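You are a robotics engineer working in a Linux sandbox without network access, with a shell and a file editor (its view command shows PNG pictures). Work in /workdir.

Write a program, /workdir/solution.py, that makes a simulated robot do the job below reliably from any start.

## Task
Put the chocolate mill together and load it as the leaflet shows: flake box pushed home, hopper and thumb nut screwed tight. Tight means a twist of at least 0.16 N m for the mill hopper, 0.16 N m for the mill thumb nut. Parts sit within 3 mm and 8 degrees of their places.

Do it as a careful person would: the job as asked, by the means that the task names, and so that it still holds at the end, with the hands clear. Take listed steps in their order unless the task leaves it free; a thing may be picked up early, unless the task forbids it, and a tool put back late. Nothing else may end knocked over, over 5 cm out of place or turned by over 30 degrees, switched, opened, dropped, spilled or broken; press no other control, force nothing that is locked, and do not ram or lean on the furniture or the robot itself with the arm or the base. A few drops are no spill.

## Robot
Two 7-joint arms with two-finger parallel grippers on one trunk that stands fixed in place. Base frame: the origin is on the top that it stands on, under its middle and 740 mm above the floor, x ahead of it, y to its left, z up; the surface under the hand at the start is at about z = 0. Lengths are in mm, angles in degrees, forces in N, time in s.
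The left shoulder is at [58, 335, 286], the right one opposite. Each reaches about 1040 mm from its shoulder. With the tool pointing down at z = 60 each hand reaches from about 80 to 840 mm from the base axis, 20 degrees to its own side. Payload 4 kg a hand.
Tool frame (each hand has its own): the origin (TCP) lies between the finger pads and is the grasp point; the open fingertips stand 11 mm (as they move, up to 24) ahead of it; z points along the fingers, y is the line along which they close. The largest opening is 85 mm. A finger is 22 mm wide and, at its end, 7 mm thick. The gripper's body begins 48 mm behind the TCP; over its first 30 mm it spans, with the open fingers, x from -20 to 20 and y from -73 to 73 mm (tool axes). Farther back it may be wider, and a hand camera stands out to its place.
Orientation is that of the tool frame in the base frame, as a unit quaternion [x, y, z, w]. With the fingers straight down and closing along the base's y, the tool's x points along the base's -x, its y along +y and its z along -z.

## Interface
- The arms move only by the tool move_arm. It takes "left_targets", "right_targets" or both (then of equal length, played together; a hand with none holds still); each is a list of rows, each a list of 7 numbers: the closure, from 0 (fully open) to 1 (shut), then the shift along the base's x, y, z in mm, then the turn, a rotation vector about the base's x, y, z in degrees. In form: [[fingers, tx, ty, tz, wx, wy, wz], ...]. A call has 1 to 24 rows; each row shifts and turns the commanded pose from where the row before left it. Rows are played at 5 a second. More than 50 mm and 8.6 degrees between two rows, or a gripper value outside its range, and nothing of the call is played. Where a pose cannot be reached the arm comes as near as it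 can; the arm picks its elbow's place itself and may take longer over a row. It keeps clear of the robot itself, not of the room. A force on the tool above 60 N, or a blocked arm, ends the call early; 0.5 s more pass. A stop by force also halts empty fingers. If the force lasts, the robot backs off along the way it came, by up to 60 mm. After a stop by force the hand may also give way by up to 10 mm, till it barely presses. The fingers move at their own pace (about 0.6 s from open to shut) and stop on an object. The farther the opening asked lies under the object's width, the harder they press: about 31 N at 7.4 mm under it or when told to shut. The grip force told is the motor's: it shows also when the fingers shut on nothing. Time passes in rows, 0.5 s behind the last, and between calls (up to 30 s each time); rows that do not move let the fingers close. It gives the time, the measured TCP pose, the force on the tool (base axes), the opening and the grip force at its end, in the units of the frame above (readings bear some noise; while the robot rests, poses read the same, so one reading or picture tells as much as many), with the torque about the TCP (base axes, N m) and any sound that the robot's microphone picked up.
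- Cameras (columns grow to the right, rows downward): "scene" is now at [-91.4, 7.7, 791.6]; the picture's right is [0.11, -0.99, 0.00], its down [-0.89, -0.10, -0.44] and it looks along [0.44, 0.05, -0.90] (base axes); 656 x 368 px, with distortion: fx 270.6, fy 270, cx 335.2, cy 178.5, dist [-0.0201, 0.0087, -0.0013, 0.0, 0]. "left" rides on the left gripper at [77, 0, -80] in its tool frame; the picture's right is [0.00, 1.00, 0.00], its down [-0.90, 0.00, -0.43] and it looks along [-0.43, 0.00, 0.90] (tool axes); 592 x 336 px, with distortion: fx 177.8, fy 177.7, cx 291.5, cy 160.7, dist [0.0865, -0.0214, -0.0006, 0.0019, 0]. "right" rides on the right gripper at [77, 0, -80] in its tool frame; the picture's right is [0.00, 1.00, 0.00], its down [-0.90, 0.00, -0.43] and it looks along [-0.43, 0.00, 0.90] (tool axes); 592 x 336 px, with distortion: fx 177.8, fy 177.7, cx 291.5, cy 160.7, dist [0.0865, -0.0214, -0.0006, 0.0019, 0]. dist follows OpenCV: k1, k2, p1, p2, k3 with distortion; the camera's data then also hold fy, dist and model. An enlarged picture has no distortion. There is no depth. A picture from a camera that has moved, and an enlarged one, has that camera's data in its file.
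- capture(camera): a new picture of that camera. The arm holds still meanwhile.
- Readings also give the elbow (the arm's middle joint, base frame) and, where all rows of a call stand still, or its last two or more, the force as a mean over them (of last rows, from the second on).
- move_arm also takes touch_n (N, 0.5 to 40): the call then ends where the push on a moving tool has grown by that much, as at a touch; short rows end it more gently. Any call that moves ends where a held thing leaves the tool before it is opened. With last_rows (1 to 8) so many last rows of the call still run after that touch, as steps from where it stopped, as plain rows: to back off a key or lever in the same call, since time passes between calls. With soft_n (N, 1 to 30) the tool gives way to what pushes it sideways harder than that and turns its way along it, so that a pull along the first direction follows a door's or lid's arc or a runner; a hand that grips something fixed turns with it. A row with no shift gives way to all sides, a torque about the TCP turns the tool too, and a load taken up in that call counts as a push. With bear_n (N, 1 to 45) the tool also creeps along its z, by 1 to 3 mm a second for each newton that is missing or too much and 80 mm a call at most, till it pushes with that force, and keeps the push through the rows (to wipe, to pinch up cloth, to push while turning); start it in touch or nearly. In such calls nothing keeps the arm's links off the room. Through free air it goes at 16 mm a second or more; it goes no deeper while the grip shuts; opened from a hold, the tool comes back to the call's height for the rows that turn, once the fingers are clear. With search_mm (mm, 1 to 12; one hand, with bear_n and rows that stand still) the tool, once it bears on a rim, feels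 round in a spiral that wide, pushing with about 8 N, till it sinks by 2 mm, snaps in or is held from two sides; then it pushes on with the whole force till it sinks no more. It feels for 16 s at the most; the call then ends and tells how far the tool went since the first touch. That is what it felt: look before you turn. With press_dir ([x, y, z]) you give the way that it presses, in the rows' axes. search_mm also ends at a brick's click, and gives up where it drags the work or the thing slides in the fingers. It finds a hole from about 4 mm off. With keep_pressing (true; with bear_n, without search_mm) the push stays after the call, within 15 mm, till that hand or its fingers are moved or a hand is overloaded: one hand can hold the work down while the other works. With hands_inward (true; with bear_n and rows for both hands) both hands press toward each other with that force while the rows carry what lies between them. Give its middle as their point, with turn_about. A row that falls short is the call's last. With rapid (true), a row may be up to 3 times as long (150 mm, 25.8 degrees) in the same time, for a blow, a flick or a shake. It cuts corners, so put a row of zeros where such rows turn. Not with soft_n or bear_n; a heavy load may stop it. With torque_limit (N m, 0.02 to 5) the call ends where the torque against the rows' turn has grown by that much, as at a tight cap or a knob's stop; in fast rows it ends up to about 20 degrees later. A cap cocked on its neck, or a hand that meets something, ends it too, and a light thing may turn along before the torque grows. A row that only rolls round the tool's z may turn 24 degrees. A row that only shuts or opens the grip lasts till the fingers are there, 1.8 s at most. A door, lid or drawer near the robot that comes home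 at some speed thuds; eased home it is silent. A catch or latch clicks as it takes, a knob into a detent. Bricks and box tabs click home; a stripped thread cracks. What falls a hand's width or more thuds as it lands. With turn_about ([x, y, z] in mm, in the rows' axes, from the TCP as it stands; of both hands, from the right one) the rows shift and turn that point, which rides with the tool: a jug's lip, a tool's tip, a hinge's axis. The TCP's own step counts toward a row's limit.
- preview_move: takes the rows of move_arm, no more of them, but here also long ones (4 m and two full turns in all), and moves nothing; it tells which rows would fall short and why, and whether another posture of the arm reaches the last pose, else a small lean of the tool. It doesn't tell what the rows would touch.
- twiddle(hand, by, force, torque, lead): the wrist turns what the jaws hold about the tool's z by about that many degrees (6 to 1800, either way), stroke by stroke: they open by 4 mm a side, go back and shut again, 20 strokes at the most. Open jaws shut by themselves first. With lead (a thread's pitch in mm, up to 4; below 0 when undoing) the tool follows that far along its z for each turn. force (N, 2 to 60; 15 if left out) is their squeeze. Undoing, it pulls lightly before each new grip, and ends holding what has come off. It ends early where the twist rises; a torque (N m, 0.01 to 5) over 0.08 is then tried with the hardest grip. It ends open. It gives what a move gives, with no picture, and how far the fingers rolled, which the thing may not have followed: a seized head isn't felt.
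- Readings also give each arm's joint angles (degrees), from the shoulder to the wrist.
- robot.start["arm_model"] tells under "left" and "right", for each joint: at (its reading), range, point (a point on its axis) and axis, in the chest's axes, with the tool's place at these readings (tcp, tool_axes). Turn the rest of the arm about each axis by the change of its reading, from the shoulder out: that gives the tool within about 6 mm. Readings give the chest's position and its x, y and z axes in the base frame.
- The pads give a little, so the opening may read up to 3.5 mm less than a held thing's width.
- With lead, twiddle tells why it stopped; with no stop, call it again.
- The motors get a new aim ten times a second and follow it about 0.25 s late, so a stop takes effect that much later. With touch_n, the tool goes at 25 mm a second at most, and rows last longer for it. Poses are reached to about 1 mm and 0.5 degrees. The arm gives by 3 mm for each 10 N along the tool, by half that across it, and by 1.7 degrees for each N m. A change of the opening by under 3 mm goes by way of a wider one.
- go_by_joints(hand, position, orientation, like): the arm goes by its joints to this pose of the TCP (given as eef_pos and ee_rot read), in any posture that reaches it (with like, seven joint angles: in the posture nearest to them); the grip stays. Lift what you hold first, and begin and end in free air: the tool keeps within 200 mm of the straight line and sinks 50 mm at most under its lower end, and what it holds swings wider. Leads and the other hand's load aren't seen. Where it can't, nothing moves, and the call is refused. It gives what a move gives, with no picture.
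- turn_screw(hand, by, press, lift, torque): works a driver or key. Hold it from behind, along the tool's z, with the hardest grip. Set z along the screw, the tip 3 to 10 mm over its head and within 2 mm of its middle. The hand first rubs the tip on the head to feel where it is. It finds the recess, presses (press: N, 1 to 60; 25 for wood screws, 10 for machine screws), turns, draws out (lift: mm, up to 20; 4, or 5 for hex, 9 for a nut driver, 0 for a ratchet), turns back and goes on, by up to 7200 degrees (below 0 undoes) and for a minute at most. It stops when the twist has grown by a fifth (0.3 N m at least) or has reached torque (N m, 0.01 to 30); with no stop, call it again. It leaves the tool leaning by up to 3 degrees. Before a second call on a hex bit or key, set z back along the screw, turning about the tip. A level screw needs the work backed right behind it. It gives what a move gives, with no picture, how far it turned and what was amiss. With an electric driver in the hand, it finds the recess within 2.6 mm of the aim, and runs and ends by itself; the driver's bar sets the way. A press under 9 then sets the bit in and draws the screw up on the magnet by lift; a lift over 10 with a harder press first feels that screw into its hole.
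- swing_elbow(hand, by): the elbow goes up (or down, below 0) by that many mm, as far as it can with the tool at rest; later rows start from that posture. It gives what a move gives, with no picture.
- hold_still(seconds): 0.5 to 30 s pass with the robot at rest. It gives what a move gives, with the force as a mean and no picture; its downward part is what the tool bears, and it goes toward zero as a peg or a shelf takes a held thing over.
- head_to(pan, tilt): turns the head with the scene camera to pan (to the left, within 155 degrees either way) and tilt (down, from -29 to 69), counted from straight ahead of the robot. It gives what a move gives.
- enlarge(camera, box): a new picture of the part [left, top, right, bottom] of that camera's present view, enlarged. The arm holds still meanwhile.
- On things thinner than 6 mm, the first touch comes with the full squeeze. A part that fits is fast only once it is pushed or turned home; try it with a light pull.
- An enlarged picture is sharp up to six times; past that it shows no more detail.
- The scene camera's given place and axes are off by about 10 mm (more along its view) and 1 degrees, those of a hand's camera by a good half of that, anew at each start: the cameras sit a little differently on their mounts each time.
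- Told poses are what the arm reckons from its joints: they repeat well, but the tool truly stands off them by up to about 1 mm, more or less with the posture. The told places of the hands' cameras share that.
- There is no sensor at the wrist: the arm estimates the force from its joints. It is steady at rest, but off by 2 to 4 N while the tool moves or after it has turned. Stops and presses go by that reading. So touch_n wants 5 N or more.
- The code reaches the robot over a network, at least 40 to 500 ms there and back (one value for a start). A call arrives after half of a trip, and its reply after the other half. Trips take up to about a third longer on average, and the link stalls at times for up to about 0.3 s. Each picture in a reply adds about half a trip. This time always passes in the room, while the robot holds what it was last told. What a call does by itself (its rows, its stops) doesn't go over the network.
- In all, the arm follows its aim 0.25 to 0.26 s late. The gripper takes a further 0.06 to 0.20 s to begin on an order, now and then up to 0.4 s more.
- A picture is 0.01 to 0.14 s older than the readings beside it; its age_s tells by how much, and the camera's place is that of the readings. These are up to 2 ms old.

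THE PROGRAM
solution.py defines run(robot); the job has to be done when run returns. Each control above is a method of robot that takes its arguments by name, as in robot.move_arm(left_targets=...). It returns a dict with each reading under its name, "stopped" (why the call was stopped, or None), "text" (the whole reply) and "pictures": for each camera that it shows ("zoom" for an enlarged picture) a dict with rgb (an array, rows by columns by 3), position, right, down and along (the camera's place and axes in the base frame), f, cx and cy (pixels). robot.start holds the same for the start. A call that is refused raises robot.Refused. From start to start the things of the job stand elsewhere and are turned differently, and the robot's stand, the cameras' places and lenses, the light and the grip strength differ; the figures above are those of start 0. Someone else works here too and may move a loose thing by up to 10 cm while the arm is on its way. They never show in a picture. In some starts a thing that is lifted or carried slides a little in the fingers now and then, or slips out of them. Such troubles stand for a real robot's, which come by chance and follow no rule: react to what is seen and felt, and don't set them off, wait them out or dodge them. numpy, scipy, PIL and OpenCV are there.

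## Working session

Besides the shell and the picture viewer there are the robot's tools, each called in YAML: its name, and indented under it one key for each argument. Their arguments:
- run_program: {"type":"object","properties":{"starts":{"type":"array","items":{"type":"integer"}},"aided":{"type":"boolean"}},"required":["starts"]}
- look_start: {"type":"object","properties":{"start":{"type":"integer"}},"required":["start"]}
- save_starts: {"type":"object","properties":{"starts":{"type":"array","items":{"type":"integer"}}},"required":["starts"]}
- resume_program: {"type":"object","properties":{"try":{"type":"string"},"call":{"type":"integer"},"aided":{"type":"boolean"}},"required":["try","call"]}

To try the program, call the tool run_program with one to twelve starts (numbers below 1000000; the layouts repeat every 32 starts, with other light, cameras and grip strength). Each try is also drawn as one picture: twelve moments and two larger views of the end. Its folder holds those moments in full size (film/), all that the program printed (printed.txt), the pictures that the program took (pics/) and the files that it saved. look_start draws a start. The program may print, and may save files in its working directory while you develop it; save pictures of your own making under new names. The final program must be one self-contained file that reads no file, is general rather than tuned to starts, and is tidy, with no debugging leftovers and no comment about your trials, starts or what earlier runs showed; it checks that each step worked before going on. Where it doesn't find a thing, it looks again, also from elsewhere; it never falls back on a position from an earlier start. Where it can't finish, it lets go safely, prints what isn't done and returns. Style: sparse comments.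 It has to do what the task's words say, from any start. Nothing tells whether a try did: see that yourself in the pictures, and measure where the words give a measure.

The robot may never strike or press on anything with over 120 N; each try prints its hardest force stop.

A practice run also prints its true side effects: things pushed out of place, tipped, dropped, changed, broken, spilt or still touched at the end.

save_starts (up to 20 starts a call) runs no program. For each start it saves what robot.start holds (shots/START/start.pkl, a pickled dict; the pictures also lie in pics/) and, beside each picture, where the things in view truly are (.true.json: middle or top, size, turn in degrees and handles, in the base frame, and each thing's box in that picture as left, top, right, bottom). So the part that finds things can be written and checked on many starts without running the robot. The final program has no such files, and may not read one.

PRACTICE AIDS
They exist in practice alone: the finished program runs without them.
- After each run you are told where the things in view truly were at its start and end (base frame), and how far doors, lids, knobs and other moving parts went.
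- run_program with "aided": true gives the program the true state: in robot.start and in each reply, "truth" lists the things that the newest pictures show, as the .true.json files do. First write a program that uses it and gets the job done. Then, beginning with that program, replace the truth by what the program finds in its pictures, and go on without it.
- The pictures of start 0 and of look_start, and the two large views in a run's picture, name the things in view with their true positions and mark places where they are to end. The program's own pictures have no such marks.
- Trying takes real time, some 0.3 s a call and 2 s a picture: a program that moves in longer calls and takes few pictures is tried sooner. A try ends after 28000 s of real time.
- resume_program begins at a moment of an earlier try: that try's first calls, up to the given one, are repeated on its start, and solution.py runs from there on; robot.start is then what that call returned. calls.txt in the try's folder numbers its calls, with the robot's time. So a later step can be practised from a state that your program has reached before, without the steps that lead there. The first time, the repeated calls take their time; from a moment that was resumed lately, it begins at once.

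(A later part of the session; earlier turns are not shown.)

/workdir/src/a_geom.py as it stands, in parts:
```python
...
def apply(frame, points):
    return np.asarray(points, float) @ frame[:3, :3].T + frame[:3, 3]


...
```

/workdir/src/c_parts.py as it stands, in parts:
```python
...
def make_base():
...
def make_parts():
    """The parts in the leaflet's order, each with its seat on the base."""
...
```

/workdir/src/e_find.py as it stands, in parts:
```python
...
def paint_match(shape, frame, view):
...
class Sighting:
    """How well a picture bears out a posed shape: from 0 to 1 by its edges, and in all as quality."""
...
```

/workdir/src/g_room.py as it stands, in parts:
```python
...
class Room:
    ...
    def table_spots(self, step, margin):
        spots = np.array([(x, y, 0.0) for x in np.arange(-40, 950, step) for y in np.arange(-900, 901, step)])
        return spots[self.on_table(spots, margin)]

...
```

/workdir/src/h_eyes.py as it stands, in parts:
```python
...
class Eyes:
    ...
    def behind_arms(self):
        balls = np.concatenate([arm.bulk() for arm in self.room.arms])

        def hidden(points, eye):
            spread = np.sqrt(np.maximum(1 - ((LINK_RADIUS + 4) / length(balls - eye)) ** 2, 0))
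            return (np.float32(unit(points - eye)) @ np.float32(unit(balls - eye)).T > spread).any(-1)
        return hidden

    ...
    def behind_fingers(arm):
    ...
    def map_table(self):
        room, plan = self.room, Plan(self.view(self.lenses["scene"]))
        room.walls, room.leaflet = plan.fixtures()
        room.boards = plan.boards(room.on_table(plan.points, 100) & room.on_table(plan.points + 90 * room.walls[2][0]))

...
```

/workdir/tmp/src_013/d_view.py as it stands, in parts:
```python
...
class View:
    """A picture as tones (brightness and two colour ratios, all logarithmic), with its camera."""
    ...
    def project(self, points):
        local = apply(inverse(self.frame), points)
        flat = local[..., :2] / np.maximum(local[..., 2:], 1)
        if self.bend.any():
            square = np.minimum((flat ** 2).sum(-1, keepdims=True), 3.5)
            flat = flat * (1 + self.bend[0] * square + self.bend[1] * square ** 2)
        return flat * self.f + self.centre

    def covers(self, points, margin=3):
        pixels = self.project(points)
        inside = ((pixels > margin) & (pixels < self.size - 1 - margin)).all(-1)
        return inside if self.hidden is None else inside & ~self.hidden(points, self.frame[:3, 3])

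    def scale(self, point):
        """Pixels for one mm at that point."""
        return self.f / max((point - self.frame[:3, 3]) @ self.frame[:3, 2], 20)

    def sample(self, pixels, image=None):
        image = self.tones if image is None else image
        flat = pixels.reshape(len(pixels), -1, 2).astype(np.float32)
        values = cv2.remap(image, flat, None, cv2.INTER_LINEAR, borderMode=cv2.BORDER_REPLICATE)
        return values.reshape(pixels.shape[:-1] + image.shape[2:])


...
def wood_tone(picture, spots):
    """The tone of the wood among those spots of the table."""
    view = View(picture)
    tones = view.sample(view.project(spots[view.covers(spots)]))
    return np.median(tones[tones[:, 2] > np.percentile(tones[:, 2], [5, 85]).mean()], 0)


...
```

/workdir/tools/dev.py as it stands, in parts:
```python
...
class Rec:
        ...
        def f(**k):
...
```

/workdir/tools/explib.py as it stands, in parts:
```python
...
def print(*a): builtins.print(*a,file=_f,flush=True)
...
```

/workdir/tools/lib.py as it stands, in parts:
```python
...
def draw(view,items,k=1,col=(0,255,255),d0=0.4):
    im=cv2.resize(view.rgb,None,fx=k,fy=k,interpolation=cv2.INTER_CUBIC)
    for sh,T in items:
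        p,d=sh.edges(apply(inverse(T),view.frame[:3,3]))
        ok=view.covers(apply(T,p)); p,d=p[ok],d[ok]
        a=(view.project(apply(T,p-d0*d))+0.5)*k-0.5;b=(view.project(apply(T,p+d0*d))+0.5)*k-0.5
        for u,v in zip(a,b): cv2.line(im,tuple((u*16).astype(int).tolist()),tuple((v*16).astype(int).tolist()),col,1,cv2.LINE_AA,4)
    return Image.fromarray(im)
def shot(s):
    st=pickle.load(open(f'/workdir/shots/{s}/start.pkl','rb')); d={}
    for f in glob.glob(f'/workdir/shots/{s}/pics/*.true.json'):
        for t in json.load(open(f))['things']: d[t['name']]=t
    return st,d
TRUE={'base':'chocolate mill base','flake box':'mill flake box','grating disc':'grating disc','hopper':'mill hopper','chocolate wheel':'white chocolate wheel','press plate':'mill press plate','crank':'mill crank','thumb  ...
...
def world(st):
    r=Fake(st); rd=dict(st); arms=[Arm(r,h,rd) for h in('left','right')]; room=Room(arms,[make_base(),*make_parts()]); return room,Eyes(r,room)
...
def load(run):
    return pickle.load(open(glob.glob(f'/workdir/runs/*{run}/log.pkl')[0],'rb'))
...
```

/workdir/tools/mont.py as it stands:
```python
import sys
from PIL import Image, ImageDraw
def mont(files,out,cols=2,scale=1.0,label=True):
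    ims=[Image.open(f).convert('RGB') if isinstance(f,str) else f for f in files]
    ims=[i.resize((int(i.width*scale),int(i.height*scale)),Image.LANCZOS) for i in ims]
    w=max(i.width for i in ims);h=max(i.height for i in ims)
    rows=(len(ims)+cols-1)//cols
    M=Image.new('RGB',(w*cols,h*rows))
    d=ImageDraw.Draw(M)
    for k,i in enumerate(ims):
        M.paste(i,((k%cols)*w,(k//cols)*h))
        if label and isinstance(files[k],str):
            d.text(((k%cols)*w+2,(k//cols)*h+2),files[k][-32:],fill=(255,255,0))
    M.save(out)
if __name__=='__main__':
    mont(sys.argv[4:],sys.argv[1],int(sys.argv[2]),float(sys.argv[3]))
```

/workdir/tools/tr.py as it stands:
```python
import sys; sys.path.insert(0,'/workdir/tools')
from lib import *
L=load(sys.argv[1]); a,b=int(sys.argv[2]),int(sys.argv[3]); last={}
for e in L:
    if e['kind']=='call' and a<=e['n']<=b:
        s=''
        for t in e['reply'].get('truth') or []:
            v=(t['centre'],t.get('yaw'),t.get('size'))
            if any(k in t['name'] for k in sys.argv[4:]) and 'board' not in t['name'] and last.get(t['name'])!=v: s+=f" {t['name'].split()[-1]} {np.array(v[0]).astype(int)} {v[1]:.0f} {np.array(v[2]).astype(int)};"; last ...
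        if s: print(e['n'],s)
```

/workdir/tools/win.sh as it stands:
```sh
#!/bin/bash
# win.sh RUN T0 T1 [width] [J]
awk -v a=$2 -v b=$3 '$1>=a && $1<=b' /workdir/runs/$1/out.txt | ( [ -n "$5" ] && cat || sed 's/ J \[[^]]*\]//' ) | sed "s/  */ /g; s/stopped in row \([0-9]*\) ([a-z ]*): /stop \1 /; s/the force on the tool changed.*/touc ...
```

```bash
cd /workdir && grep -v '   #' runs/016_start15/out.txt | sed 's/  */ /g' | cut -c1-150 | grep  -i "crank" | tail -n +3 | head -60; python3 tools/tr.py 016_start15 200 500 crank | head -40
```

```text
 379.3 pin crank [ 408.14 -455.85 6.97] yaw 27.0 tilt 0.4 0.82
 379.3 GRIP crank right 26 -0.45 [ 410.84 -454.68 33.55] yaw 27.0 tilt 179.6
 381.7 measure crank [ 408.18 -456.55 7.8 ] yaw 26.9 tilt 0.0 [ 0.04 -0.7 0.83 -0.41 -0.05 -0.15] 0.81
 392.4 SETBACK crank it slipped out of the fingers
 393.6 leads crank [(0.69, [465.0, -287.0]), (0.41, [232.0, -42.0]), (0.31, [331.0, -218.0])]
 393.6 pin crank [ 408.81 -307.2 5.84] yaw 20.0 tilt 0.5 0.69
 402.2 pin crank [ 408.13 -306.4 6.38] yaw 20.0 tilt 0.5 0.73
 402.2 GRIP crank right 22 -0.50 [ 466.18 -285.34 55.14] yaw 170.0 tilt 179.5
 405.6 measure crank [ 408.17 -306.28 7.8 ] yaw 20.1 tilt 0.0 [ 0.03 0.12 1.42 0.07 -0.54 0.06] 0.76
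 417.8 load crank [-0.04 -0.03 -0.35 -0.09 0.26 0.31] 0.80 (0, 0, 0)
 427.5 pin crank [ 346.46 -365.03 7.45] yaw -149.5 tilt 0.4 0.78
 427.5 GRIP crank right 26 -0.45 [ 343.72 -366.64 34.01] yaw 30.5 tilt 179.6
 430.5 measure crank [ 345.79 -364.63 7.8 ] yaw -149.7 tilt 0.0 [-0.66 0.4 0.35 -0.18 0.33 -0.15] 0.79
 437.2 SETBACK crank it slipped out of the fingers
 438.9 leads crank [(0.75, [293.0, -395.0]), (0.37, [224.0, -540.0]), (0.36, [275.0, -535.0]), (0.33, [315.0, -529.0])]
 438.9 pin crank [ 348.91 -363.3 4.63] yaw -148.8 tilt 2.3 0.82
 444.9 pin crank [ 346.58 -364.23 5.46] yaw -149.5 tilt 0.8 0.71
 444.9 GRIP crank right 22 -0.80 [ 294.19 -394.87 52.57] yaw -14.5 tilt 179.2
 449.4 measure crank [ 347.51 -365.46 7.8 ] yaw -151.4 tilt 0.0 [ 0.93 -1.22 2.34 0.61 -0.51 -1.88] 0.60
 457.4 load crank [-1.38 -1.57 -0.11 0.28 0.26 -1.63] 0.76 (0, 0, 0)
 467.5 pin crank [ 336.22 -354.79 6.54] yaw -119.9 tilt 1.0 0.74
 467.5 SETBACK crank it lies otherwise than it seemed
 473.9 pin crank [ 335.49 -353.7 6.98] yaw -120.0 tilt 0.4 0.69
 473.9 GRIP crank right 22 -0.80 [ 304.51 -406.81 53.07] yaw -15.0 tilt 179.6
 478.2 measure crank [ 335.1 -354.03 7.8 ] yaw -119.8 tilt 0.0 [-0.39 -0.33 0.82 -0.05 0.36 0.2 ] 0.71
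 484.9 load crank [0.35 0.25 0.31 0.09 0.48 0.24] 0.73 (0, 0, 0)
 494.7 pin crank [ 335.67 -355.21 6.97] yaw -120.1 tilt 0.8 0.73
 494.7 GRIP crank right 26 -0.45 [ 333.9 -358.04 33.5 ] yaw 59.9 tilt 179.2
 497.7 measure crank [ 338.07 -354.32 7.8 ] yaw -121.1 tilt 0.0 [ 2.4 0.89 0.83 -0.51 0.58 -1.05] 0.05
 497.7 pin crank [ 374.58 -375.31 9.03] yaw -167.5 tilt 16.8 0.31
 497.7 measure crank [ 374.31 -373.33 12.15] yaw -167.1 tilt 18.3 [ 38.64 -18.13 5.18 -16.13 -9.43 -46.55] 0.31
 497.7 pin crank [ 374.58 -375.31 9.03] yaw -167.5 tilt 16.8 0.31
 497.7 SETBACK crank it is no longer where it was
 506.9 pin crank [ 361.13 -386.71 19.41] yaw -164.6 tilt 9.6 0.18
 506.9 leads crank [(0.4, [405.0, -432.0]), (0.17, [339.0, -495.0])]
 506.9 pin crank [ 384. -373.58 5.5 ] yaw -70.9 tilt 0.8 0.66
 506.9 SETBACK crank it lies otherwise than it seemed
 516.9 pin crank [ 382.83 -373.66 6.52] yaw -70.9 tilt 0.3 0.65
 516.9 GRIP crank right 22 -0.80 [ 402.79 -431.74 52.7 ] yaw -10.9 tilt 179.7
 521.1 measure crank [ 382.97 -374.2 7.8 ] yaw -70.9 tilt 0.0 [ 0.13 -0.54 1.28 -0.21 0.17 -0.02] 0.63
 530.1 load crank [ 0.25 0.57 -0.06 0.06 0.39 0.29] 0.68 (0, 0, 0)
 540.7 pin crank [ 320.3 -350.84 7.91] yaw -89.7 tilt 0.9 0.70
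 540.7 GRIP crank right 26 -0.45 [ 319.97 -353.58 34.51] yaw -89.7 tilt 179.1
 548.4 measure crank [ 320.35 -350.16 7.8 ] yaw -90.0 tilt 0.0 [ 0.05 0.68 -0.11 0.56 0.76 -0.36] 0.77
 556.6 SETBACK crank it slipped out of the fingers
 559.7 leads crank [(0.57, [320.0, -411.0]), (0.37, [275.0, -532.0]), (0.34, [222.0, -542.0]), (0.34, [314.0, -520.0])]
 559.7 pin crank [ 321.72 -348.6 6.33] yaw -90.3 tilt 1.6 0.66
 565.8 pin crank [ 319.12 -349.49 6.66] yaw -90.3 tilt 0.1 0.67
 565.8 GRIP crank right 22 -0.80 [ 318.81 -410.77 53.01] yaw -15.3 tilt 179.9
 570.0 measure crank [ 319.85 -349.5 7.8 ] yaw -90.3 tilt 0.0 [ 0.73 -0.01 1.14 0.02 -0.06 0.07] 0.66
 577.6 load crank [ 0.3 -0.33 0.1 -0.01 0.22 0.13] 0.77 (0, 0, 0)
 588.8 pin crank [ 335.04 -355.82 6.33] yaw -120.0 tilt 0.6 0.73
 588.8 SETBACK crank it lies otherwise than it seemed
 594.2 pin crank [ 334.91 -355.35 5.92] yaw -120.2 tilt 0.9 0.70
 594.2 GRIP crank right 22 -0.80 [ 303.4 -408.7 51.35] yaw -15.2 tilt 179.1
 598.3 measure crank [ 335.4 -355.3 7.8] yaw -119.9 tilt 0.0 [ 0.49 0.04 1.88 -0.48 0.82 0.33] 0.74
 598.3 GRIP crank right 22 -0.80 [ 304.85 -408.45 54.12] yaw -14.9 tilt 180.0
 600.6 measure crank [ 335.52 -355.5 7.8 ] yaw -120.1 tilt 0.0 [ 0.12 -0.2 -0. -0. -0. -0.18] 0.73
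 608.2 load crank [-0.05 -0.08 -0.05 0.23 0.49 0.28] 0.74 (0, 0, 0)
 617.6 pin crank [ 335.83 -355.14 6.81] yaw -119.6 tilt 0.6 0.73
200  crank [ 435 -443   30] 27 [85 26 43];
218  crank [ 434 -443   30] 27 [85 26 43];
219  crank [ 435 -443  129] 27 [85 26 43];
220  crank [ 436 -297   30] 20 [85 26 43];
233  crank [ 435 -297  112] 20 [85 26 43];
234  crank [ 368 -332  116] -73 [85 26 43];
235  crank [ 320 -380  112] -150 [85 26 43];
236  crank [ 321 -380  112] -150 [85 26 43];
237  crank [ 320 -380   39] -150 [85 26 43];
238  crank [ 320 -380   30] -149 [85 26 43];
249  crank [ 321 -379   30] -149 [85 26 43];
261  crank [ 321 -378  106] -149 [85 26 43];
262  crank [ 319 -379  105] -118 [85 26 43];
264  crank [ 319 -380   39] -119 [85 26 43];
265  crank [ 321 -380   30] -120 [85 26 43];
279  crank [ 321 -380   83] -120 [85 26 43];
280  crank [ 320 -380   83] -120 [85 26 43];
282  crank [ 320 -380   39] -120 [85 26 43];
283  crank [ 320 -381   30] -120 [85 26 43];
284  crank [ 320 -380   30] -120 [85 26 43];
289  crank [ 379 -399   30] -79 [85 26 43];
291  crank [ 393 -402   30] -71 [85 26 43];
306  crank [ 393 -403   30] -71 [85 26 43];
307  crank [ 392 -403   99] -71 [85 26 43];
308  crank [ 320 -381  100] -90 [85 26 43];
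309  crank [ 319 -381   99] -90 [85 26 43];
310  crank [ 321 -381   39] -90 [85 26 43];
311  crank [ 320 -380   30] -90 [85 26 43];
325  crank [ 320 -379   30] -90 [85 26 43];
337  crank [ 320 -379   86] -90 [85 26 43];
338  crank [ 320 -380   85] -120 [85 26 43];
340  crank [ 320 -381   39] -120 [85 26 43];
341  crank [ 320 -381   30] -120 [85 26 43];
359  crank [ 321 -381   83] -120 [85 26 43];
360  crank [ 319 -381   82] -120 [85 26 43];
362  crank [ 320 -379   40] -119 [85 26 43];
363  crank [ 321 -380   30] -120 [85 26 43];
364  crank [ 321 -381   30] -119 [85 26 43];
379  crank [ 321 -382   82] -119 [85 26 43];
380  crank [ 320 -381   82] -119 [85 26 43];
```

```bash
cd /workdir && tools/win.sh 016_start15 383 393 170; tools/win.sh 016_start15 431 438 170; tools/win.sh 016_start15 550 557 170; cat tools/slips.py; python3 tools/slips.py 015 016
```

```text
 383.1 # 214 r 3 [410.2, -455.2, 72.2] F [0.2, -0.7, 1.8] Mz -0.03 w 39.20 0.10 
 385.3 # 215 r 8 T [411.7, -455.5, 34.6] F [0.2, 0.9, -0.5] Mz -0.08 w 39.20 0.20 
 386.1 # 216 r 1 [410.3, -455.7, 35.1] F [-0.7, 1.7, -0.7] Mz -0.14 w 39.20 0.10 
 386.9 # 217 r 1 [410.6, -454.7, 33.9] F [0.2, 1.9, -1.2] Mz -0.12 w 39.20 0.00 
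 387.9 # 218 r 1 [411.1, -454.8, 34.1] F [-0.3, 1.5, -2.0] Mz -0.01 w 25.90 25.70 
 389.9 # 219 r 7 [411.3, -454.7, 133.7] F [0.5, 1.5, -1.5] Mz -0.19 w 25.90 26.20 
 392.4 # 220 r 10 [353.9, -153.6, 231.9] F [0.6, 1.4, -1.0] Mz -0.12 w 0.00 19.80 ['heard: thud', 'stop 10 the held thing left the tool; the commanded pose is now the mea
 392.4 SETBACK crank it slipped out of the fingers
 431.9 # 246 r 3 [343.3, -365.9, 72.3] F [-2.5, 1.6, -0.7] Mz 0.04 w 39.20 0.00 
 434.1 # 247 r 8 T [342.9, -366.1, 35.1] F [0.7, -0.7, 0.5] Mz 0.01 w 39.20 0.00 
 435.2 # 248 r 1 [343.2, -366.1, 35.3] F [1.5, -1.7, 3.1] Mz -0.02 w 25.90 26.40 
 437.2 # 249 r 7 [343.9, -366.5, 115.1] F [0.0, -1.6, -0.3] Mz -0.17 w 0.00 18.70 ['stop 7 the held thing left the tool; the commanded pose is now the measured one']
 437.2 SETBACK crank it slipped out of the fingers
 551.9 # 321 r 8 T [319.7, -352.4, 34.1] F [-0.1, -0.4, -0.6] Mz 0.04 w 39.20 0.10 
 552.7 # 322 r 1 [320.8, -353.6, 34.0] F [0.7, 0.4, -0.4] Mz 0.00 w 39.20 0.10 
 553.5 # 323 r 1 [320.6, -353.4, 34.5] F [-0.4, 1.0, -0.4] Mz -0.01 w 39.20 0.10 
 554.6 # 324 r 1 [320.4, -353.3, 34.3] F [1.3, -0.7, 0.2] Mz 0.01 w 25.90 25.80 
 556.6 # 325 r 7 [319.5, -352.9, 112.0] F [-1.1, -0.6, 0.5] Mz -0.07 w 0.00 19.00 ['stop 7 the held thing left the tool; the commanded pose is now the measured one']
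 556.6 SETBACK crank it slipped out of the fingers
import sys,glob,re
for d in sorted(sum((glob.glob(f'/workdir/runs/{a}*/out.txt') for a in sys.argv[1:]),[])):
    L=open(d).read().split('\n')
    for i,l in enumerate(L):
        m=re.search(r'SETBACK (.*) it slipped',l)
        if m:
            name=m.group(1)
            mv=[x for x in L[:i] if '   # ' in x]
            g=max(j for j in range(i) if 'GRIP' in L[j])
            nxt=[x for x in L[i:] if f'measure {name}' in x or f'SEAT {name}' in x][:1]
            print(d.split('/')[3],name,'after %.0fs'%(float(l.split()[0])-float(L[g].split()[0])),re.search(r'\[[^\]]*\]',mv[-1]).group(0),'->',re.sub(' +',' ',nxt[0].replace(name,''))[:62] if nxt else None)
015_start11 flake box after 14s [459.4, 251.5, 118.1] ->  102.0 measure [470.49 249.63 0. ] yaw 84.1 tilt 0.0 [ 0.37 0.
015_start11 flake box after 11s [452.0, 251.4, 116.7] ->  134.2 measure [466.98 253.71 0. ] yaw 81.9 tilt 0.0 [ 3.41 2.
015_start11 grating disc after 11s [648.5, 501.8, 88.4] ->  267.5 measure [650.25 501.34 0. ] yaw 0.0 tilt 0.0 [ 0.5 -0.0
015_start13 grating disc after 9s [362.9, -111.7, 90.7] ->  145.8 measure [ 362.71 -111.7 0. ] yaw -0.0 tilt 0.0 [ 0.57 0
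015_start3 hopper after 10s [350.0, 292.3, 110.7] ->  182.2 measure [347.37 295.07 7.6 ] yaw 0.0 tilt 0.0 [ 0.25 0.
015_start7 grating disc after 11s [17.7, 139.3, 89.8] ->  242.6 measure [ 16.84 134.39 0. ] yaw -0.0 tilt 0.0 [-0.68 -0
015_start7 chocolate wheel after 21s [289.2, -47.0, 280.4] ->  512.9 measure [298. -65.91 -0. ] yaw -0.0 tilt 0.0 [-0.01 -0.
015_start7 chocolate wheel after 14s [298.4, -66.7, 89.8] ->  553.0 measure [298.9 -67.34 -0. ] yaw -0.0 tilt 0.0 [ 0.19 0.
016_start15 crank after 13s [353.9, -153.6, 231.9] ->  405.6 measure [ 408.17 -306.28 7.8 ] yaw 20.1 tilt 0.0 [ 0.03
016_start15 crank after 10s [343.9, -366.5, 115.1] ->  449.4 measure [ 347.51 -365.46 7.8 ] yaw -151.4 tilt 0.0 [ 0.
016_start15 crank after 16s [319.5, -352.9, 112.0] ->  570.0 measure [ 319.85 -349.5 7.8 ] yaw -90.3 tilt 0.0 [ 0.73
016_start33 hopper after 11s [180.5, 120.7, 102.2] ->  209.2 measure [189.37 119.66 -0.4 ] yaw 0.0 tilt 0.0 [-0.23 0
016_start33 chocolate wheel after 12s [241.7, -28.1, 219.6] ->  326.8 SEAT [ 0.47 0.08 26.37 -0.12 0.09 -0.01] 0.42
016_start36 chocolate wheel after 10s [379.8, -267.4, 89.9] ->  348.5 measure [ 375.64 -264.56 4.37] yaw 2.4 tilt 12.2 [ 0.38
016_start36 thumb nut after 9s [301.0, -139.4, 82.6] ->  530.9 measure [ 301. -141.88 8. ] yaw -0.0 tilt 0.0 [ 0.62 -0
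016_start41 grating disc after 14s [266.2, -155.3, 199.6] ->  240.8 SEAT [ 1.37 0.05 7.43 -0.06 0.17 0.01] 0.45
```

```bash
cd /workdir && grep -v '   #' runs/016_start32/out.txt | sed 's/  */ /g; s/flake //; s/grating //' | cut -c1-140 | head -90
```

```text
 17.7 walls [570, 600, 755] [array([ 381.02, -248.87]), array([278.82, 317.11])]
 17.7 leads base [(0.75, [257.0, -76.0]), (0.75, [248.0, 9.0]), (0.75, [165.0, 2.0]), (0.75, [231.0, 77.0])]
 17.7 pin base [232.52 8.09 -9.68] yaw 43.0 tilt 0.3 0.72
 27.1 calib left [219.26 -0.8 -4.79] yaw 42.2 tilt 0.6 0.62
 35.7 calib left [221.56 -5.24 -3.22] yaw 42.1 tilt 0.7 0.74
 41.8 calib left [216.26 -2.46 -3.65] yaw 42.2 tilt 0.2 0.74
 41.8 mount left [-1.05 1.97 -4.23 -0.06 0.59 -0.25] [218.46 -4.34 0. ] yaw 42.4 tilt 0.0 0.18
 54.2 calib right [221.57 -11.83 -1.85] yaw 42.0 tilt 0.7 0.91
 57.7 calib right [213.42 -6.09 -1.43] yaw 42.0 tilt 0.4 0.81
 64.7 calib right [225.95 -5.7 -1.73] yaw 42.1 tilt 0.3 0.78
 64.7 mount right [ 6.83 -2.73 -1.36 0.31 -0.23 -0.74] [219.4 -4.76 0. ] yaw 42.8 tilt 0.0 0.16
 71.8 align head [ 15.86 12.36 -15.18 -0.21 -0.68 0.15] 0.69
 71.8 leads box [(0.68, [303.0, 185.0]), (0.68, [303.0, 185.0]), (0.34, [115.0, 242.0]), (0.33, [82.0, 200.0]), (0.28, [116.0, 241.0])]
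 71.8 pin box [344.82 188.78 12.24] yaw -87.3 tilt 12.0 0.72
 71.8 leads crank [(0.78, [260.0, -290.0]), (0.46, [260.0, -290.0]), (0.42, [262.0, -23.0]), (0.41, [261.0, -22.0]), (0.39, [262.0, -22.0])]
 71.8 pin crank [ 209.6 -255.24 5.97] yaw -33.0 tilt 5.4 0.81
 71.8 leads hopper [(0.85, [113.0, 239.0]), (0.85, [84.0, 201.0]), (0.85, [83.0, 202.0]), (0.85, [113.0, 240.0]), (0.15, [387.0, -416.0])]
 71.8 pin hopper [ 95.56 216.32 9. ] yaw 0.1 tilt 0.4 0.80
 71.8 leads press plate [(0.67, [541.0, -322.0]), (0.48, [199.0, 56.0]), (0.48, [193.0, 47.0]), (0.45, [228.0, 2.0]), (0.44, [230.0, -1.0])]
 71.8 pin press plate [ 560.02 -330.9 1.42] yaw 20.6 tilt 0.3 0.79
 71.8 leads disc [(0.78, [380.0, 433.0]), (0.33, [626.0, -250.0]), (0.31, [417.0, -286.0]), (0.3, [278.0, -345.0]), (0.29, [-17.0, 39.0])]
 71.8 pin disc [387.72 426.75 9.42] yaw 0.2 tilt 0.7 0.81
 71.8 leads chocolate wheel [(0.89, [250.0, -428.0]), (0.86, [253.0, -426.0]), (0.16, [139.0, -44.0]), (0.15, [80.0, -54.0]), (0.14, [77.0, 
 71.8 pin chocolate wheel [ 248.63 -411.79 6.65] yaw -0.1 tilt 0.2 0.88
 71.8 leads thumb nut [(0.8, [394.0, -423.0]), (0.4, [117.0, 245.0]), (0.4, [85.0, 203.0]), (0.4, [83.0, 204.0]), (0.35, [117.0, 245.0])]
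 71.8 pin thumb nut [ 395.04 -423.98 2.29] yaw -0.0 tilt 1.2 0.92
 96.3 pin box [351.73 161.87 42.4 ] yaw -176.6 tilt 89.7 0.63
 96.3 GRIP box left 17.40 5.30 [296.88 195.98 45.43] yaw -179.7 tilt 120.1
 112.7 measure box [346.96 161.78 39.12] yaw -143.4 tilt 86.6 [-4.77 -0.09 -3.28 3.11 1.85 -1.73] 0.06
 112.7 pin box [354.98 187.53 4.55] yaw -87.1 tilt 11.7 0.59
 112.7 measure box [350.2 191.32 6.6 ] yaw -90.3 tilt 11.9 [ -1.53 29.45 -35.8 101.45 5.75 4.17] 0.54
 112.7 pin box [354.98 187.53 4.55] yaw -87.1 tilt 11.7 0.59
 112.7 SETBACK box it is no longer where it was
 118.6 pin box [353.38 187.43 3.7 ] yaw -87.3 tilt 11.8 0.65
 118.6 GRIP box left 57 -1.10 [329.6 179.47 38.65] yaw -177.3 tilt 168.2
 133.5 measure box [353.21 188.19 5.57] yaw -88.1 tilt 11.1 [-0.17 0.76 -0.33 -0.66 -0.08 -0.86] 0.54
 133.5 pin box [351.75 188.3 4.36] yaw -88.1 tilt 11.1 0.49
 133.5 measure box [353.39 188.21 5.34] yaw -88.1 tilt 11.1 [ 0.01 0.78 -0.56 -0.71 -0.17 -0.89] 0.53
 133.5 pin box [351.75 188.3 4.36] yaw -88.1 tilt 11.1 0.49
 133.5 SETBACK box it is no longer where it was
 138.9 pin box [350.92 188.23 4.34] yaw -87.8 tilt 10.3 0.54
 138.9 leads box [(0.31, [301.0, 184.0])]
 138.9 pin box [351.5 188.58 3.91] yaw -87.6 tilt 11.3 0.62
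 138.9 GRIP box left 57 -0.26 [327.29 180.61 42.15] yaw -179.1 tilt 166.4
 144.6 measure box [353.87 188.45 5.85] yaw -88.0 tilt 11.3 [ 2.38 -0.13 -0.91 0.29 -2.31 -0.95] 0.42
 144.6 pin box [353.19 189.1 4.18] yaw -87.7 tilt 11.5 0.36
 144.6 measure box [353.93 188.47 5.78] yaw -88.0 tilt 11.3 [ 2.43 -0.1 -0.97 0.31 -2.32 -0.95] 0.42
 144.6 pin box [353.19 189.1 4.18] yaw -87.7 tilt 11.5 0.36
 144.6 SETBACK box it is no longer where it was
 149.3 pin box [352.97 188.04 4.68] yaw -88.0 tilt 9.2 0.39
 149.3 leads box [(0.34, [303.0, 184.0])]
 149.3 pin box [350.83 188.31 4.49] yaw -87.8 tilt 10.6 0.60
 149.3 GRIP box left 57 0.56 [324.46 180.57 43.11] yaw 178.9 tilt 159.5
 154.9 measure box [352.45 188.58 5.91] yaw -87.9 tilt 12.0 [ 1.62 0.27 -0.63 1.63 -2.04 -0.55] 0.37
 154.9 pin box [357.44 186.33 -0.49] yaw -87.5 tilt 4.3 0.47
 154.9 measure box [356.34 185.79 0. ] yaw -87.8 tilt 0.0 [ 5.51 -2.52 -6.54 -10.31 -2.59 -0.22] 0.26
 154.9 pin box [357.44 186.33 -0.49] yaw -87.5 tilt 4.3 0.47
 154.9 SETBACK box it is no longer where it was
 160.1 pin box [353.35 191.15 -0.65] yaw -87.1 tilt 11.7 0.47
 160.1 leads box [(0.21, [300.0, 183.0])]
 160.1 pin box [352.77 188.92 6.41] yaw -87.5 tilt 11.5 0.64
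 160.1 GRIP box left 57 -1.10 [329.14 181.21 39.33] yaw -177.5 tilt 168.5
 165.6 measure box [353.28 188.12 5.41] yaw -88.0 tilt 10.9 [ 0.5 -0.8 -1. -0.55 -0.24 -0.53] 0.50
 165.6 pin box [352.28 188.18 3.88] yaw -87.9 tilt 10.4 0.46
 165.6 measure box [353.34 188.12 5.32] yaw -88.0 tilt 10.9 [ 0.57 -0.8 -1.09 -0.58 -0.27 -0.55] 0.49
 165.6 pin box [352.28 188.18 3.88] yaw -87.9 tilt 10.4 0.46
 165.6 SETBACK box it is no longer where it was
 170.3 pin box [353.29 188.85 4.92] yaw -87.7 tilt 11.3 0.52
 170.3 leads box [(0.35, [301.0, 183.0])]
 170.3 pin box [369.18 186.23 0.14] yaw -92.6 tilt 17.8 0.56
 170.3 SETBACK box it is no longer where it was
 180.1 leads box [(0.71, [298.0, 182.0])]
 180.1 pin box [352.08 182.47 4.24] yaw -87.4 tilt 3.3 0.66
 188.1 pin box [353.02 188.89 5.03] yaw -87.7 tilt 11.4 0.64
 188.1 GRIP box left 57 -0.26 [327.23 180.94 40.14] yaw -179.8 tilt 164.6
 191.8 measure box [352.73 188.45 5.9 ] yaw -88.0 tilt 11.5 [-0.29 -0.44 0.02 0.1 0.27 -0.27] 0.41
 191.8 pin box [353.78 189.09 4.73] yaw -87.8 tilt 11.9 0.40
 191.8 measure box [352.73 188.46 5.9 ] yaw -88.0 tilt 11.5 [-0.29 -0.43 0.02 0.1 0.28 -0.27] 0.41
 191.8 pin box [353.78 189.09 4.73] yaw -87.8 tilt 11.9 0.40
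 191.8 SETBACK box it is no longer where it was
 211.4 pin box [353.11 188.15 6.12] yaw -87.0 tilt 11.3 0.71
 211.4 GRIP box right 57 -0.26 [331.21 180.11 40.55] yaw -175.1 tilt 165.0
 214.7 measure box [352.87 189.16 6.16] yaw -87.0 tilt 12.3 [-0.25 1.01 0.04 1.04 -0.17 -0.01] 0.68
 234.0 load box [-0.38 -0.25 0.45 0.32 -0.2 0.1 ] 0.66 (0, 0, 0)
 234.0 base [217.93 -5.09 -0.49] yaw 42.8 tilt 0.0 [-1.47 -0.33 -0.49 0.01 0.02 0.02] 0.73
 234.0 LINE UP box [-1.47 -0.33 -0.49 0.01 0.02 0.02] held [-28.28 0.23 31.3 ] 10.08
 260.7 base [218.54 -4.13 -0.39] yaw 42.7 tilt 0.2 [ 0.61 0.96 0.1 -0.01 -0.18 -0.09] 0.80
 260.7 SEAT box [-0.71 -0.16 0.03 0.25 -0.14 -0.21] 0.88
 272.7 pin disc [397.25 426.64 27.94] yaw 80.0 tilt 176.7 0.47
 272.7 leads disc [(0.38, [405.0, 413.0])]
```

```bash
cd /workdir && cat > tools/kept.py <<'EOF'
exec(open('/workdir/tools/lib.py').read())
TH={t.name:t for t in [make_base(),*make_parts()]}
def kept(run,tags=None,names=None):
    L=load(run); room,eyes=world(L[0]['reply']); rd=room.arms[0].readings; truth={}
    for e in L:
        if e['kind'] in('call','start'):
            rd.update(e['reply']); truth.update({t['name']:t for t in e['reply'].get('truth') or []})
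        elif e['kind']=='keep' and (not tags or e['tag'] in tags) and (not names or e['name'] in names):
            c=L[e['pic']]; cam=c['args'].get('camera'); arm=next((a for a in room.arms if a.side==cam),None)
            e=dict(e,camera=cam,truth=truth.get(TRUE[e['name']]),clock=rd['clock'],picture=c['reply']['pictures']['zoom'],hidden=eyes.behind_fingers(arm) if arm else eyes.behind_arms())
            yield e
def view_of(e): return View(e['picture'],e['cam'],e['wood'],e['hidden'])
EOF
cat > tmp/k1.py <<'EOF'
exec(open('/workdir/tools/kept.py').read())
E=[e for e in kept('016_start32',['pin','measure']) if e['camera']!='scene']; seen=set(); ims=[]
for e in E:
    if e['pic'] in seen: continue
    seen.add(e['pic']); v=view_of(e); f=e['found'][0] if e['tag']=='pin' else e['found']; sh=TH[e['name']].shape; s=Sighting(sh,f,v)
    print(len(ims),e['clock'],e['camera'],e['tag'],e['name'],'edges %.2f paint %.2f q %.2f grain %.3f scale %.1f'%(s.edges,paint_match(sh,f,v),s.quality,v.grain,v.scale(f[:3,3])),(apply(f,sh.middle)-e['truth']['centre']).round(),e['wood'])
    ims.append(draw(v,[(sh,f)]))
mont([ims[i] for i in (0,3,6,9,-9,-8,-3,-2,-1)],'/workdir/tmp/a.png',3,0.85)
EOF
python3 tmp/k1.py | cut -c1-130 | awk 'NR<12 || NR>22 && NR%2'
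```

```text
0 96.3 left pin flake box edges 0.63 paint 0.55 q 0.63 grain 0.009 scale 2.2 [-2. -5. 18.] [5.34 0.42 0.48]
1 112.7 left measure flake box edges 0.25 paint 0.03 q 0.06 grain 0.014 scale 2.3 [-6. -4. 16.] [5.34 0.42 0.48]
2 118.6 left pin flake box edges 0.82 paint 0.37 q 0.65 grain 0.013 scale 2.0 [ 0. -1. -2.] [5.34 0.42 0.48]
3 133.5 left measure flake box edges 0.69 paint 0.36 q 0.54 grain 0.011 scale 2.3 [-0.  0. -0.] [5.34 0.42 0.48]
4 138.9 left pin flake box edges 0.68 paint 0.37 q 0.54 grain 0.009 scale 1.9 [-1.  1. -1.] [5.34 0.42 0.48]
5 138.9 left pin flake box edges 0.62 paint 0.63 q 0.62 grain 0.010 scale 0.9 [-1.  1. -2.] [5.34 0.42 0.48]
6 144.6 left measure flake box edges 0.67 paint 0.27 q 0.42 grain 0.010 scale 2.2 [ 1.  1. -0.] [5.34 0.42 0.48]
7 149.3 left pin flake box edges 0.70 paint 0.22 q 0.39 grain 0.008 scale 1.9 [-0.  1. -1.] [5.34 0.42 0.48]
8 149.3 left pin flake box edges 0.66 paint 0.45 q 0.60 grain 0.010 scale 1.0 [-2.  1. -1.] [5.34 0.42 0.48]
9 154.9 left measure flake box edges 0.65 paint 0.23 q 0.37 grain 0.010 scale 2.3 [-1.  1.  0.] [5.34 0.42 0.48]
10 160.1 left pin flake box edges 0.65 paint 0.33 q 0.47 grain 0.009 scale 1.9 [ 1.  3. -6.] [5.34 0.42 0.48]
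22 275.9 left pin grating disc edges 0.88 paint 0.26 q 0.55 grain 0.008 scale 3.1 [  2.  -2. -14.] [5.34 0.42 0.48]
24 287.4 left pin grating disc edges 0.62 paint 0.31 q 0.43 grain 0.008 scale 3.8 [ 2. -0.  8.] [5.34 0.42 0.48]
26 298.4 left pin grating disc edges 0.78 paint 0.01 q 0.16 grain 0.008 scale 3.3 [-0. -2.  1.] [5.34 0.42 0.48]
28 314.7 left pin grating disc edges 0.66 paint 0.36 q 0.51 grain 0.008 scale 3.6 [ 2. -1.  9.] [5.34 0.42 0.48]
30 318.6 left pin grating disc edges 0.87 paint 0.07 q 0.28 grain 0.007 scale 3.0 [ 1. -2. -2.] [5.34 0.42 0.48]
32 329.7 left pin grating disc edges 0.63 paint 0.31 q 0.44 grain 0.007 scale 3.8 [ 3. -1.  9.] [5.34 0.42 0.48]
34 344.3 left pin grating disc edges 0.85 paint 0.22 q 0.47 grain 0.008 scale 3.3 [-0. -1. -1.] [5.34 0.42 0.48]
36 347.9 left pin grating disc edges 0.72 paint 0.14 q 0.31 grain 0.007 scale 3.1 [ 3. -3.  4.] [5.34 0.42 0.48]
38 359.1 left pin grating disc edges 0.63 paint 0.35 q 0.49 grain 0.008 scale 3.8 [ 2. -1.  8.] [5.34 0.42 0.48]
40 374.1 left pin grating disc edges 0.63 paint 0.36 q 0.49 grain 0.008 scale 3.7 [ 2. -1.  9.] [5.34 0.42 0.48]
42 377.6 left pin grating disc edges 0.88 paint 0.47 q 0.84 grain 0.008 scale 3.1 [  1.  -2. -14.] [5.34 0.42 0.48]
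44 397.9 left pin grating disc edges 0.87 paint 0.29 q 0.59 grain 0.008 scale 3.0 [ 1. -2. -2.] [5.34 0.42 0.48]
46 400.6 left pin grating disc edges 0.84 paint 0.21 q 0.45 grain 0.008 scale 3.4 [-1. -1. -1.] [5.34 0.42 0.48]
48 419.8 right pin grating disc edges 0.87 paint 0.98 q 0.87 grain 0.010 scale 3.3 [ 2. -1. -2.] [4.99 0.33 0.38]
50 451.9 right pin grating disc edges 0.85 paint 0.99 q 0.85 grain 0.010 scale 3.4 [ 2. -1. -0.] [4.99 0.33 0.38]
52 465.6 left pin grating disc edges 0.59 paint 0.30 q 0.41 grain 0.007 scale 3.8 [ 3. -0.  9.] [5.34 0.42 0.48]
```

View /workdir/tmp/a.png

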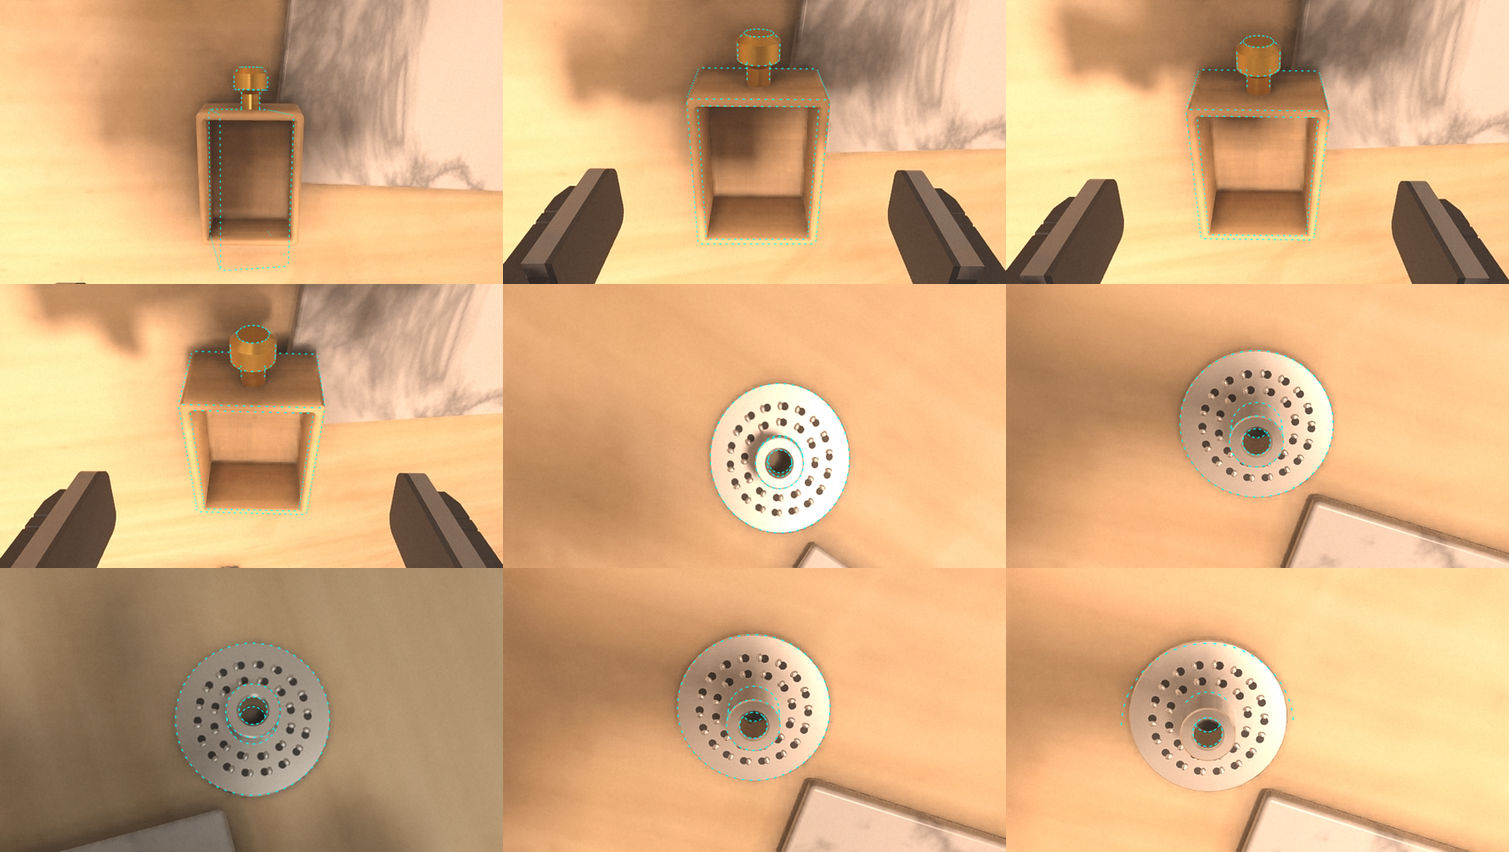

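```bash
cd /workdir && cat > tmp/m4.py <<'EOF'
exec(open('/workdir/tools/lib.py').read())
R=[]
for n in sorted(map(int,os.listdir('/workdir/shots'))):
    st,tr=shot(n); room,eyes=world(st); eyes.map_table(); sp=room.table_spots(10,40)
    for c,p in st['pictures'].items():
        v=View(p); px=v.sample(v.project(sp[v.covers(sp)]),v.rgb); w=wood_tone(p,sp)
        R.append((n,c,*w,(px.max(1)>250).mean(),v.grain,p))
for k,name in ((2,'bright'),(3,'rg'),(4,'gb'),(5,'clip'),(6,'grain')):
    R.sort(key=lambda r:r[k]); print(name,[f'{r[0]}{r[1][0]} {r[k]:.3f}' for r in R[:4]],'med %.3f'%R[len(R)//2][k],[f'{r[0]}{r[1][0]} {r[k]:.3f}' for r in R[-7:]])
R.sort(key=lambda r:r[2]); S=R[:3]+R[-3:]; R.sort(key=lambda r:r[6]); S+=R[-3:]
mont([Image.fromarray(r[-1]['rgb']) for r in S],'/workdir/tmp/a.png',3,0.7)
EOF
OMP_NUM_THREADS=1 python3 tmp/m4.py
```

```text
bright ['100s 4.629', '71l 4.642', '69s 4.654', '71s 4.655'] med 4.912 ['37s 5.087', '9l 5.124', '6l 5.137', '66r 5.157', '100r 5.163', '11r 5.170', '32l 5.353']
rg ['40l 0.173', '47l 0.183', '162s 0.191', '14r 0.193'] med 0.306 ['37s 0.396', '34r 0.397', '3s 0.403', '73r 0.409', '64l 0.432', '98l 0.434', '98r 0.444']
gb ['7s 0.261', '2s 0.264', '38r 0.265', '7r 0.266'] med 0.368 ['67r 0.441', '10r 0.447', '76r 0.450', '98l 0.453', '10s 0.453', '34r 0.467', '32l 0.492']
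clip ['7s 0.000', '2s 0.000', '38r 0.000', '7r 0.000'] med 0.000 ['67l 0.003', '35r 0.003', '73r 0.004', '9l 0.006', '100r 0.008', '100l 0.017', '32l 0.683']
grain ['79l 0.006', '12l 0.007', '11l 0.007', '70l 0.007'] med 0.012 ['1l 0.021', '69s 0.021', '68r 0.021', '97s 0.021', '100s 0.021', '38s 0.022', '65l 0.022']
```

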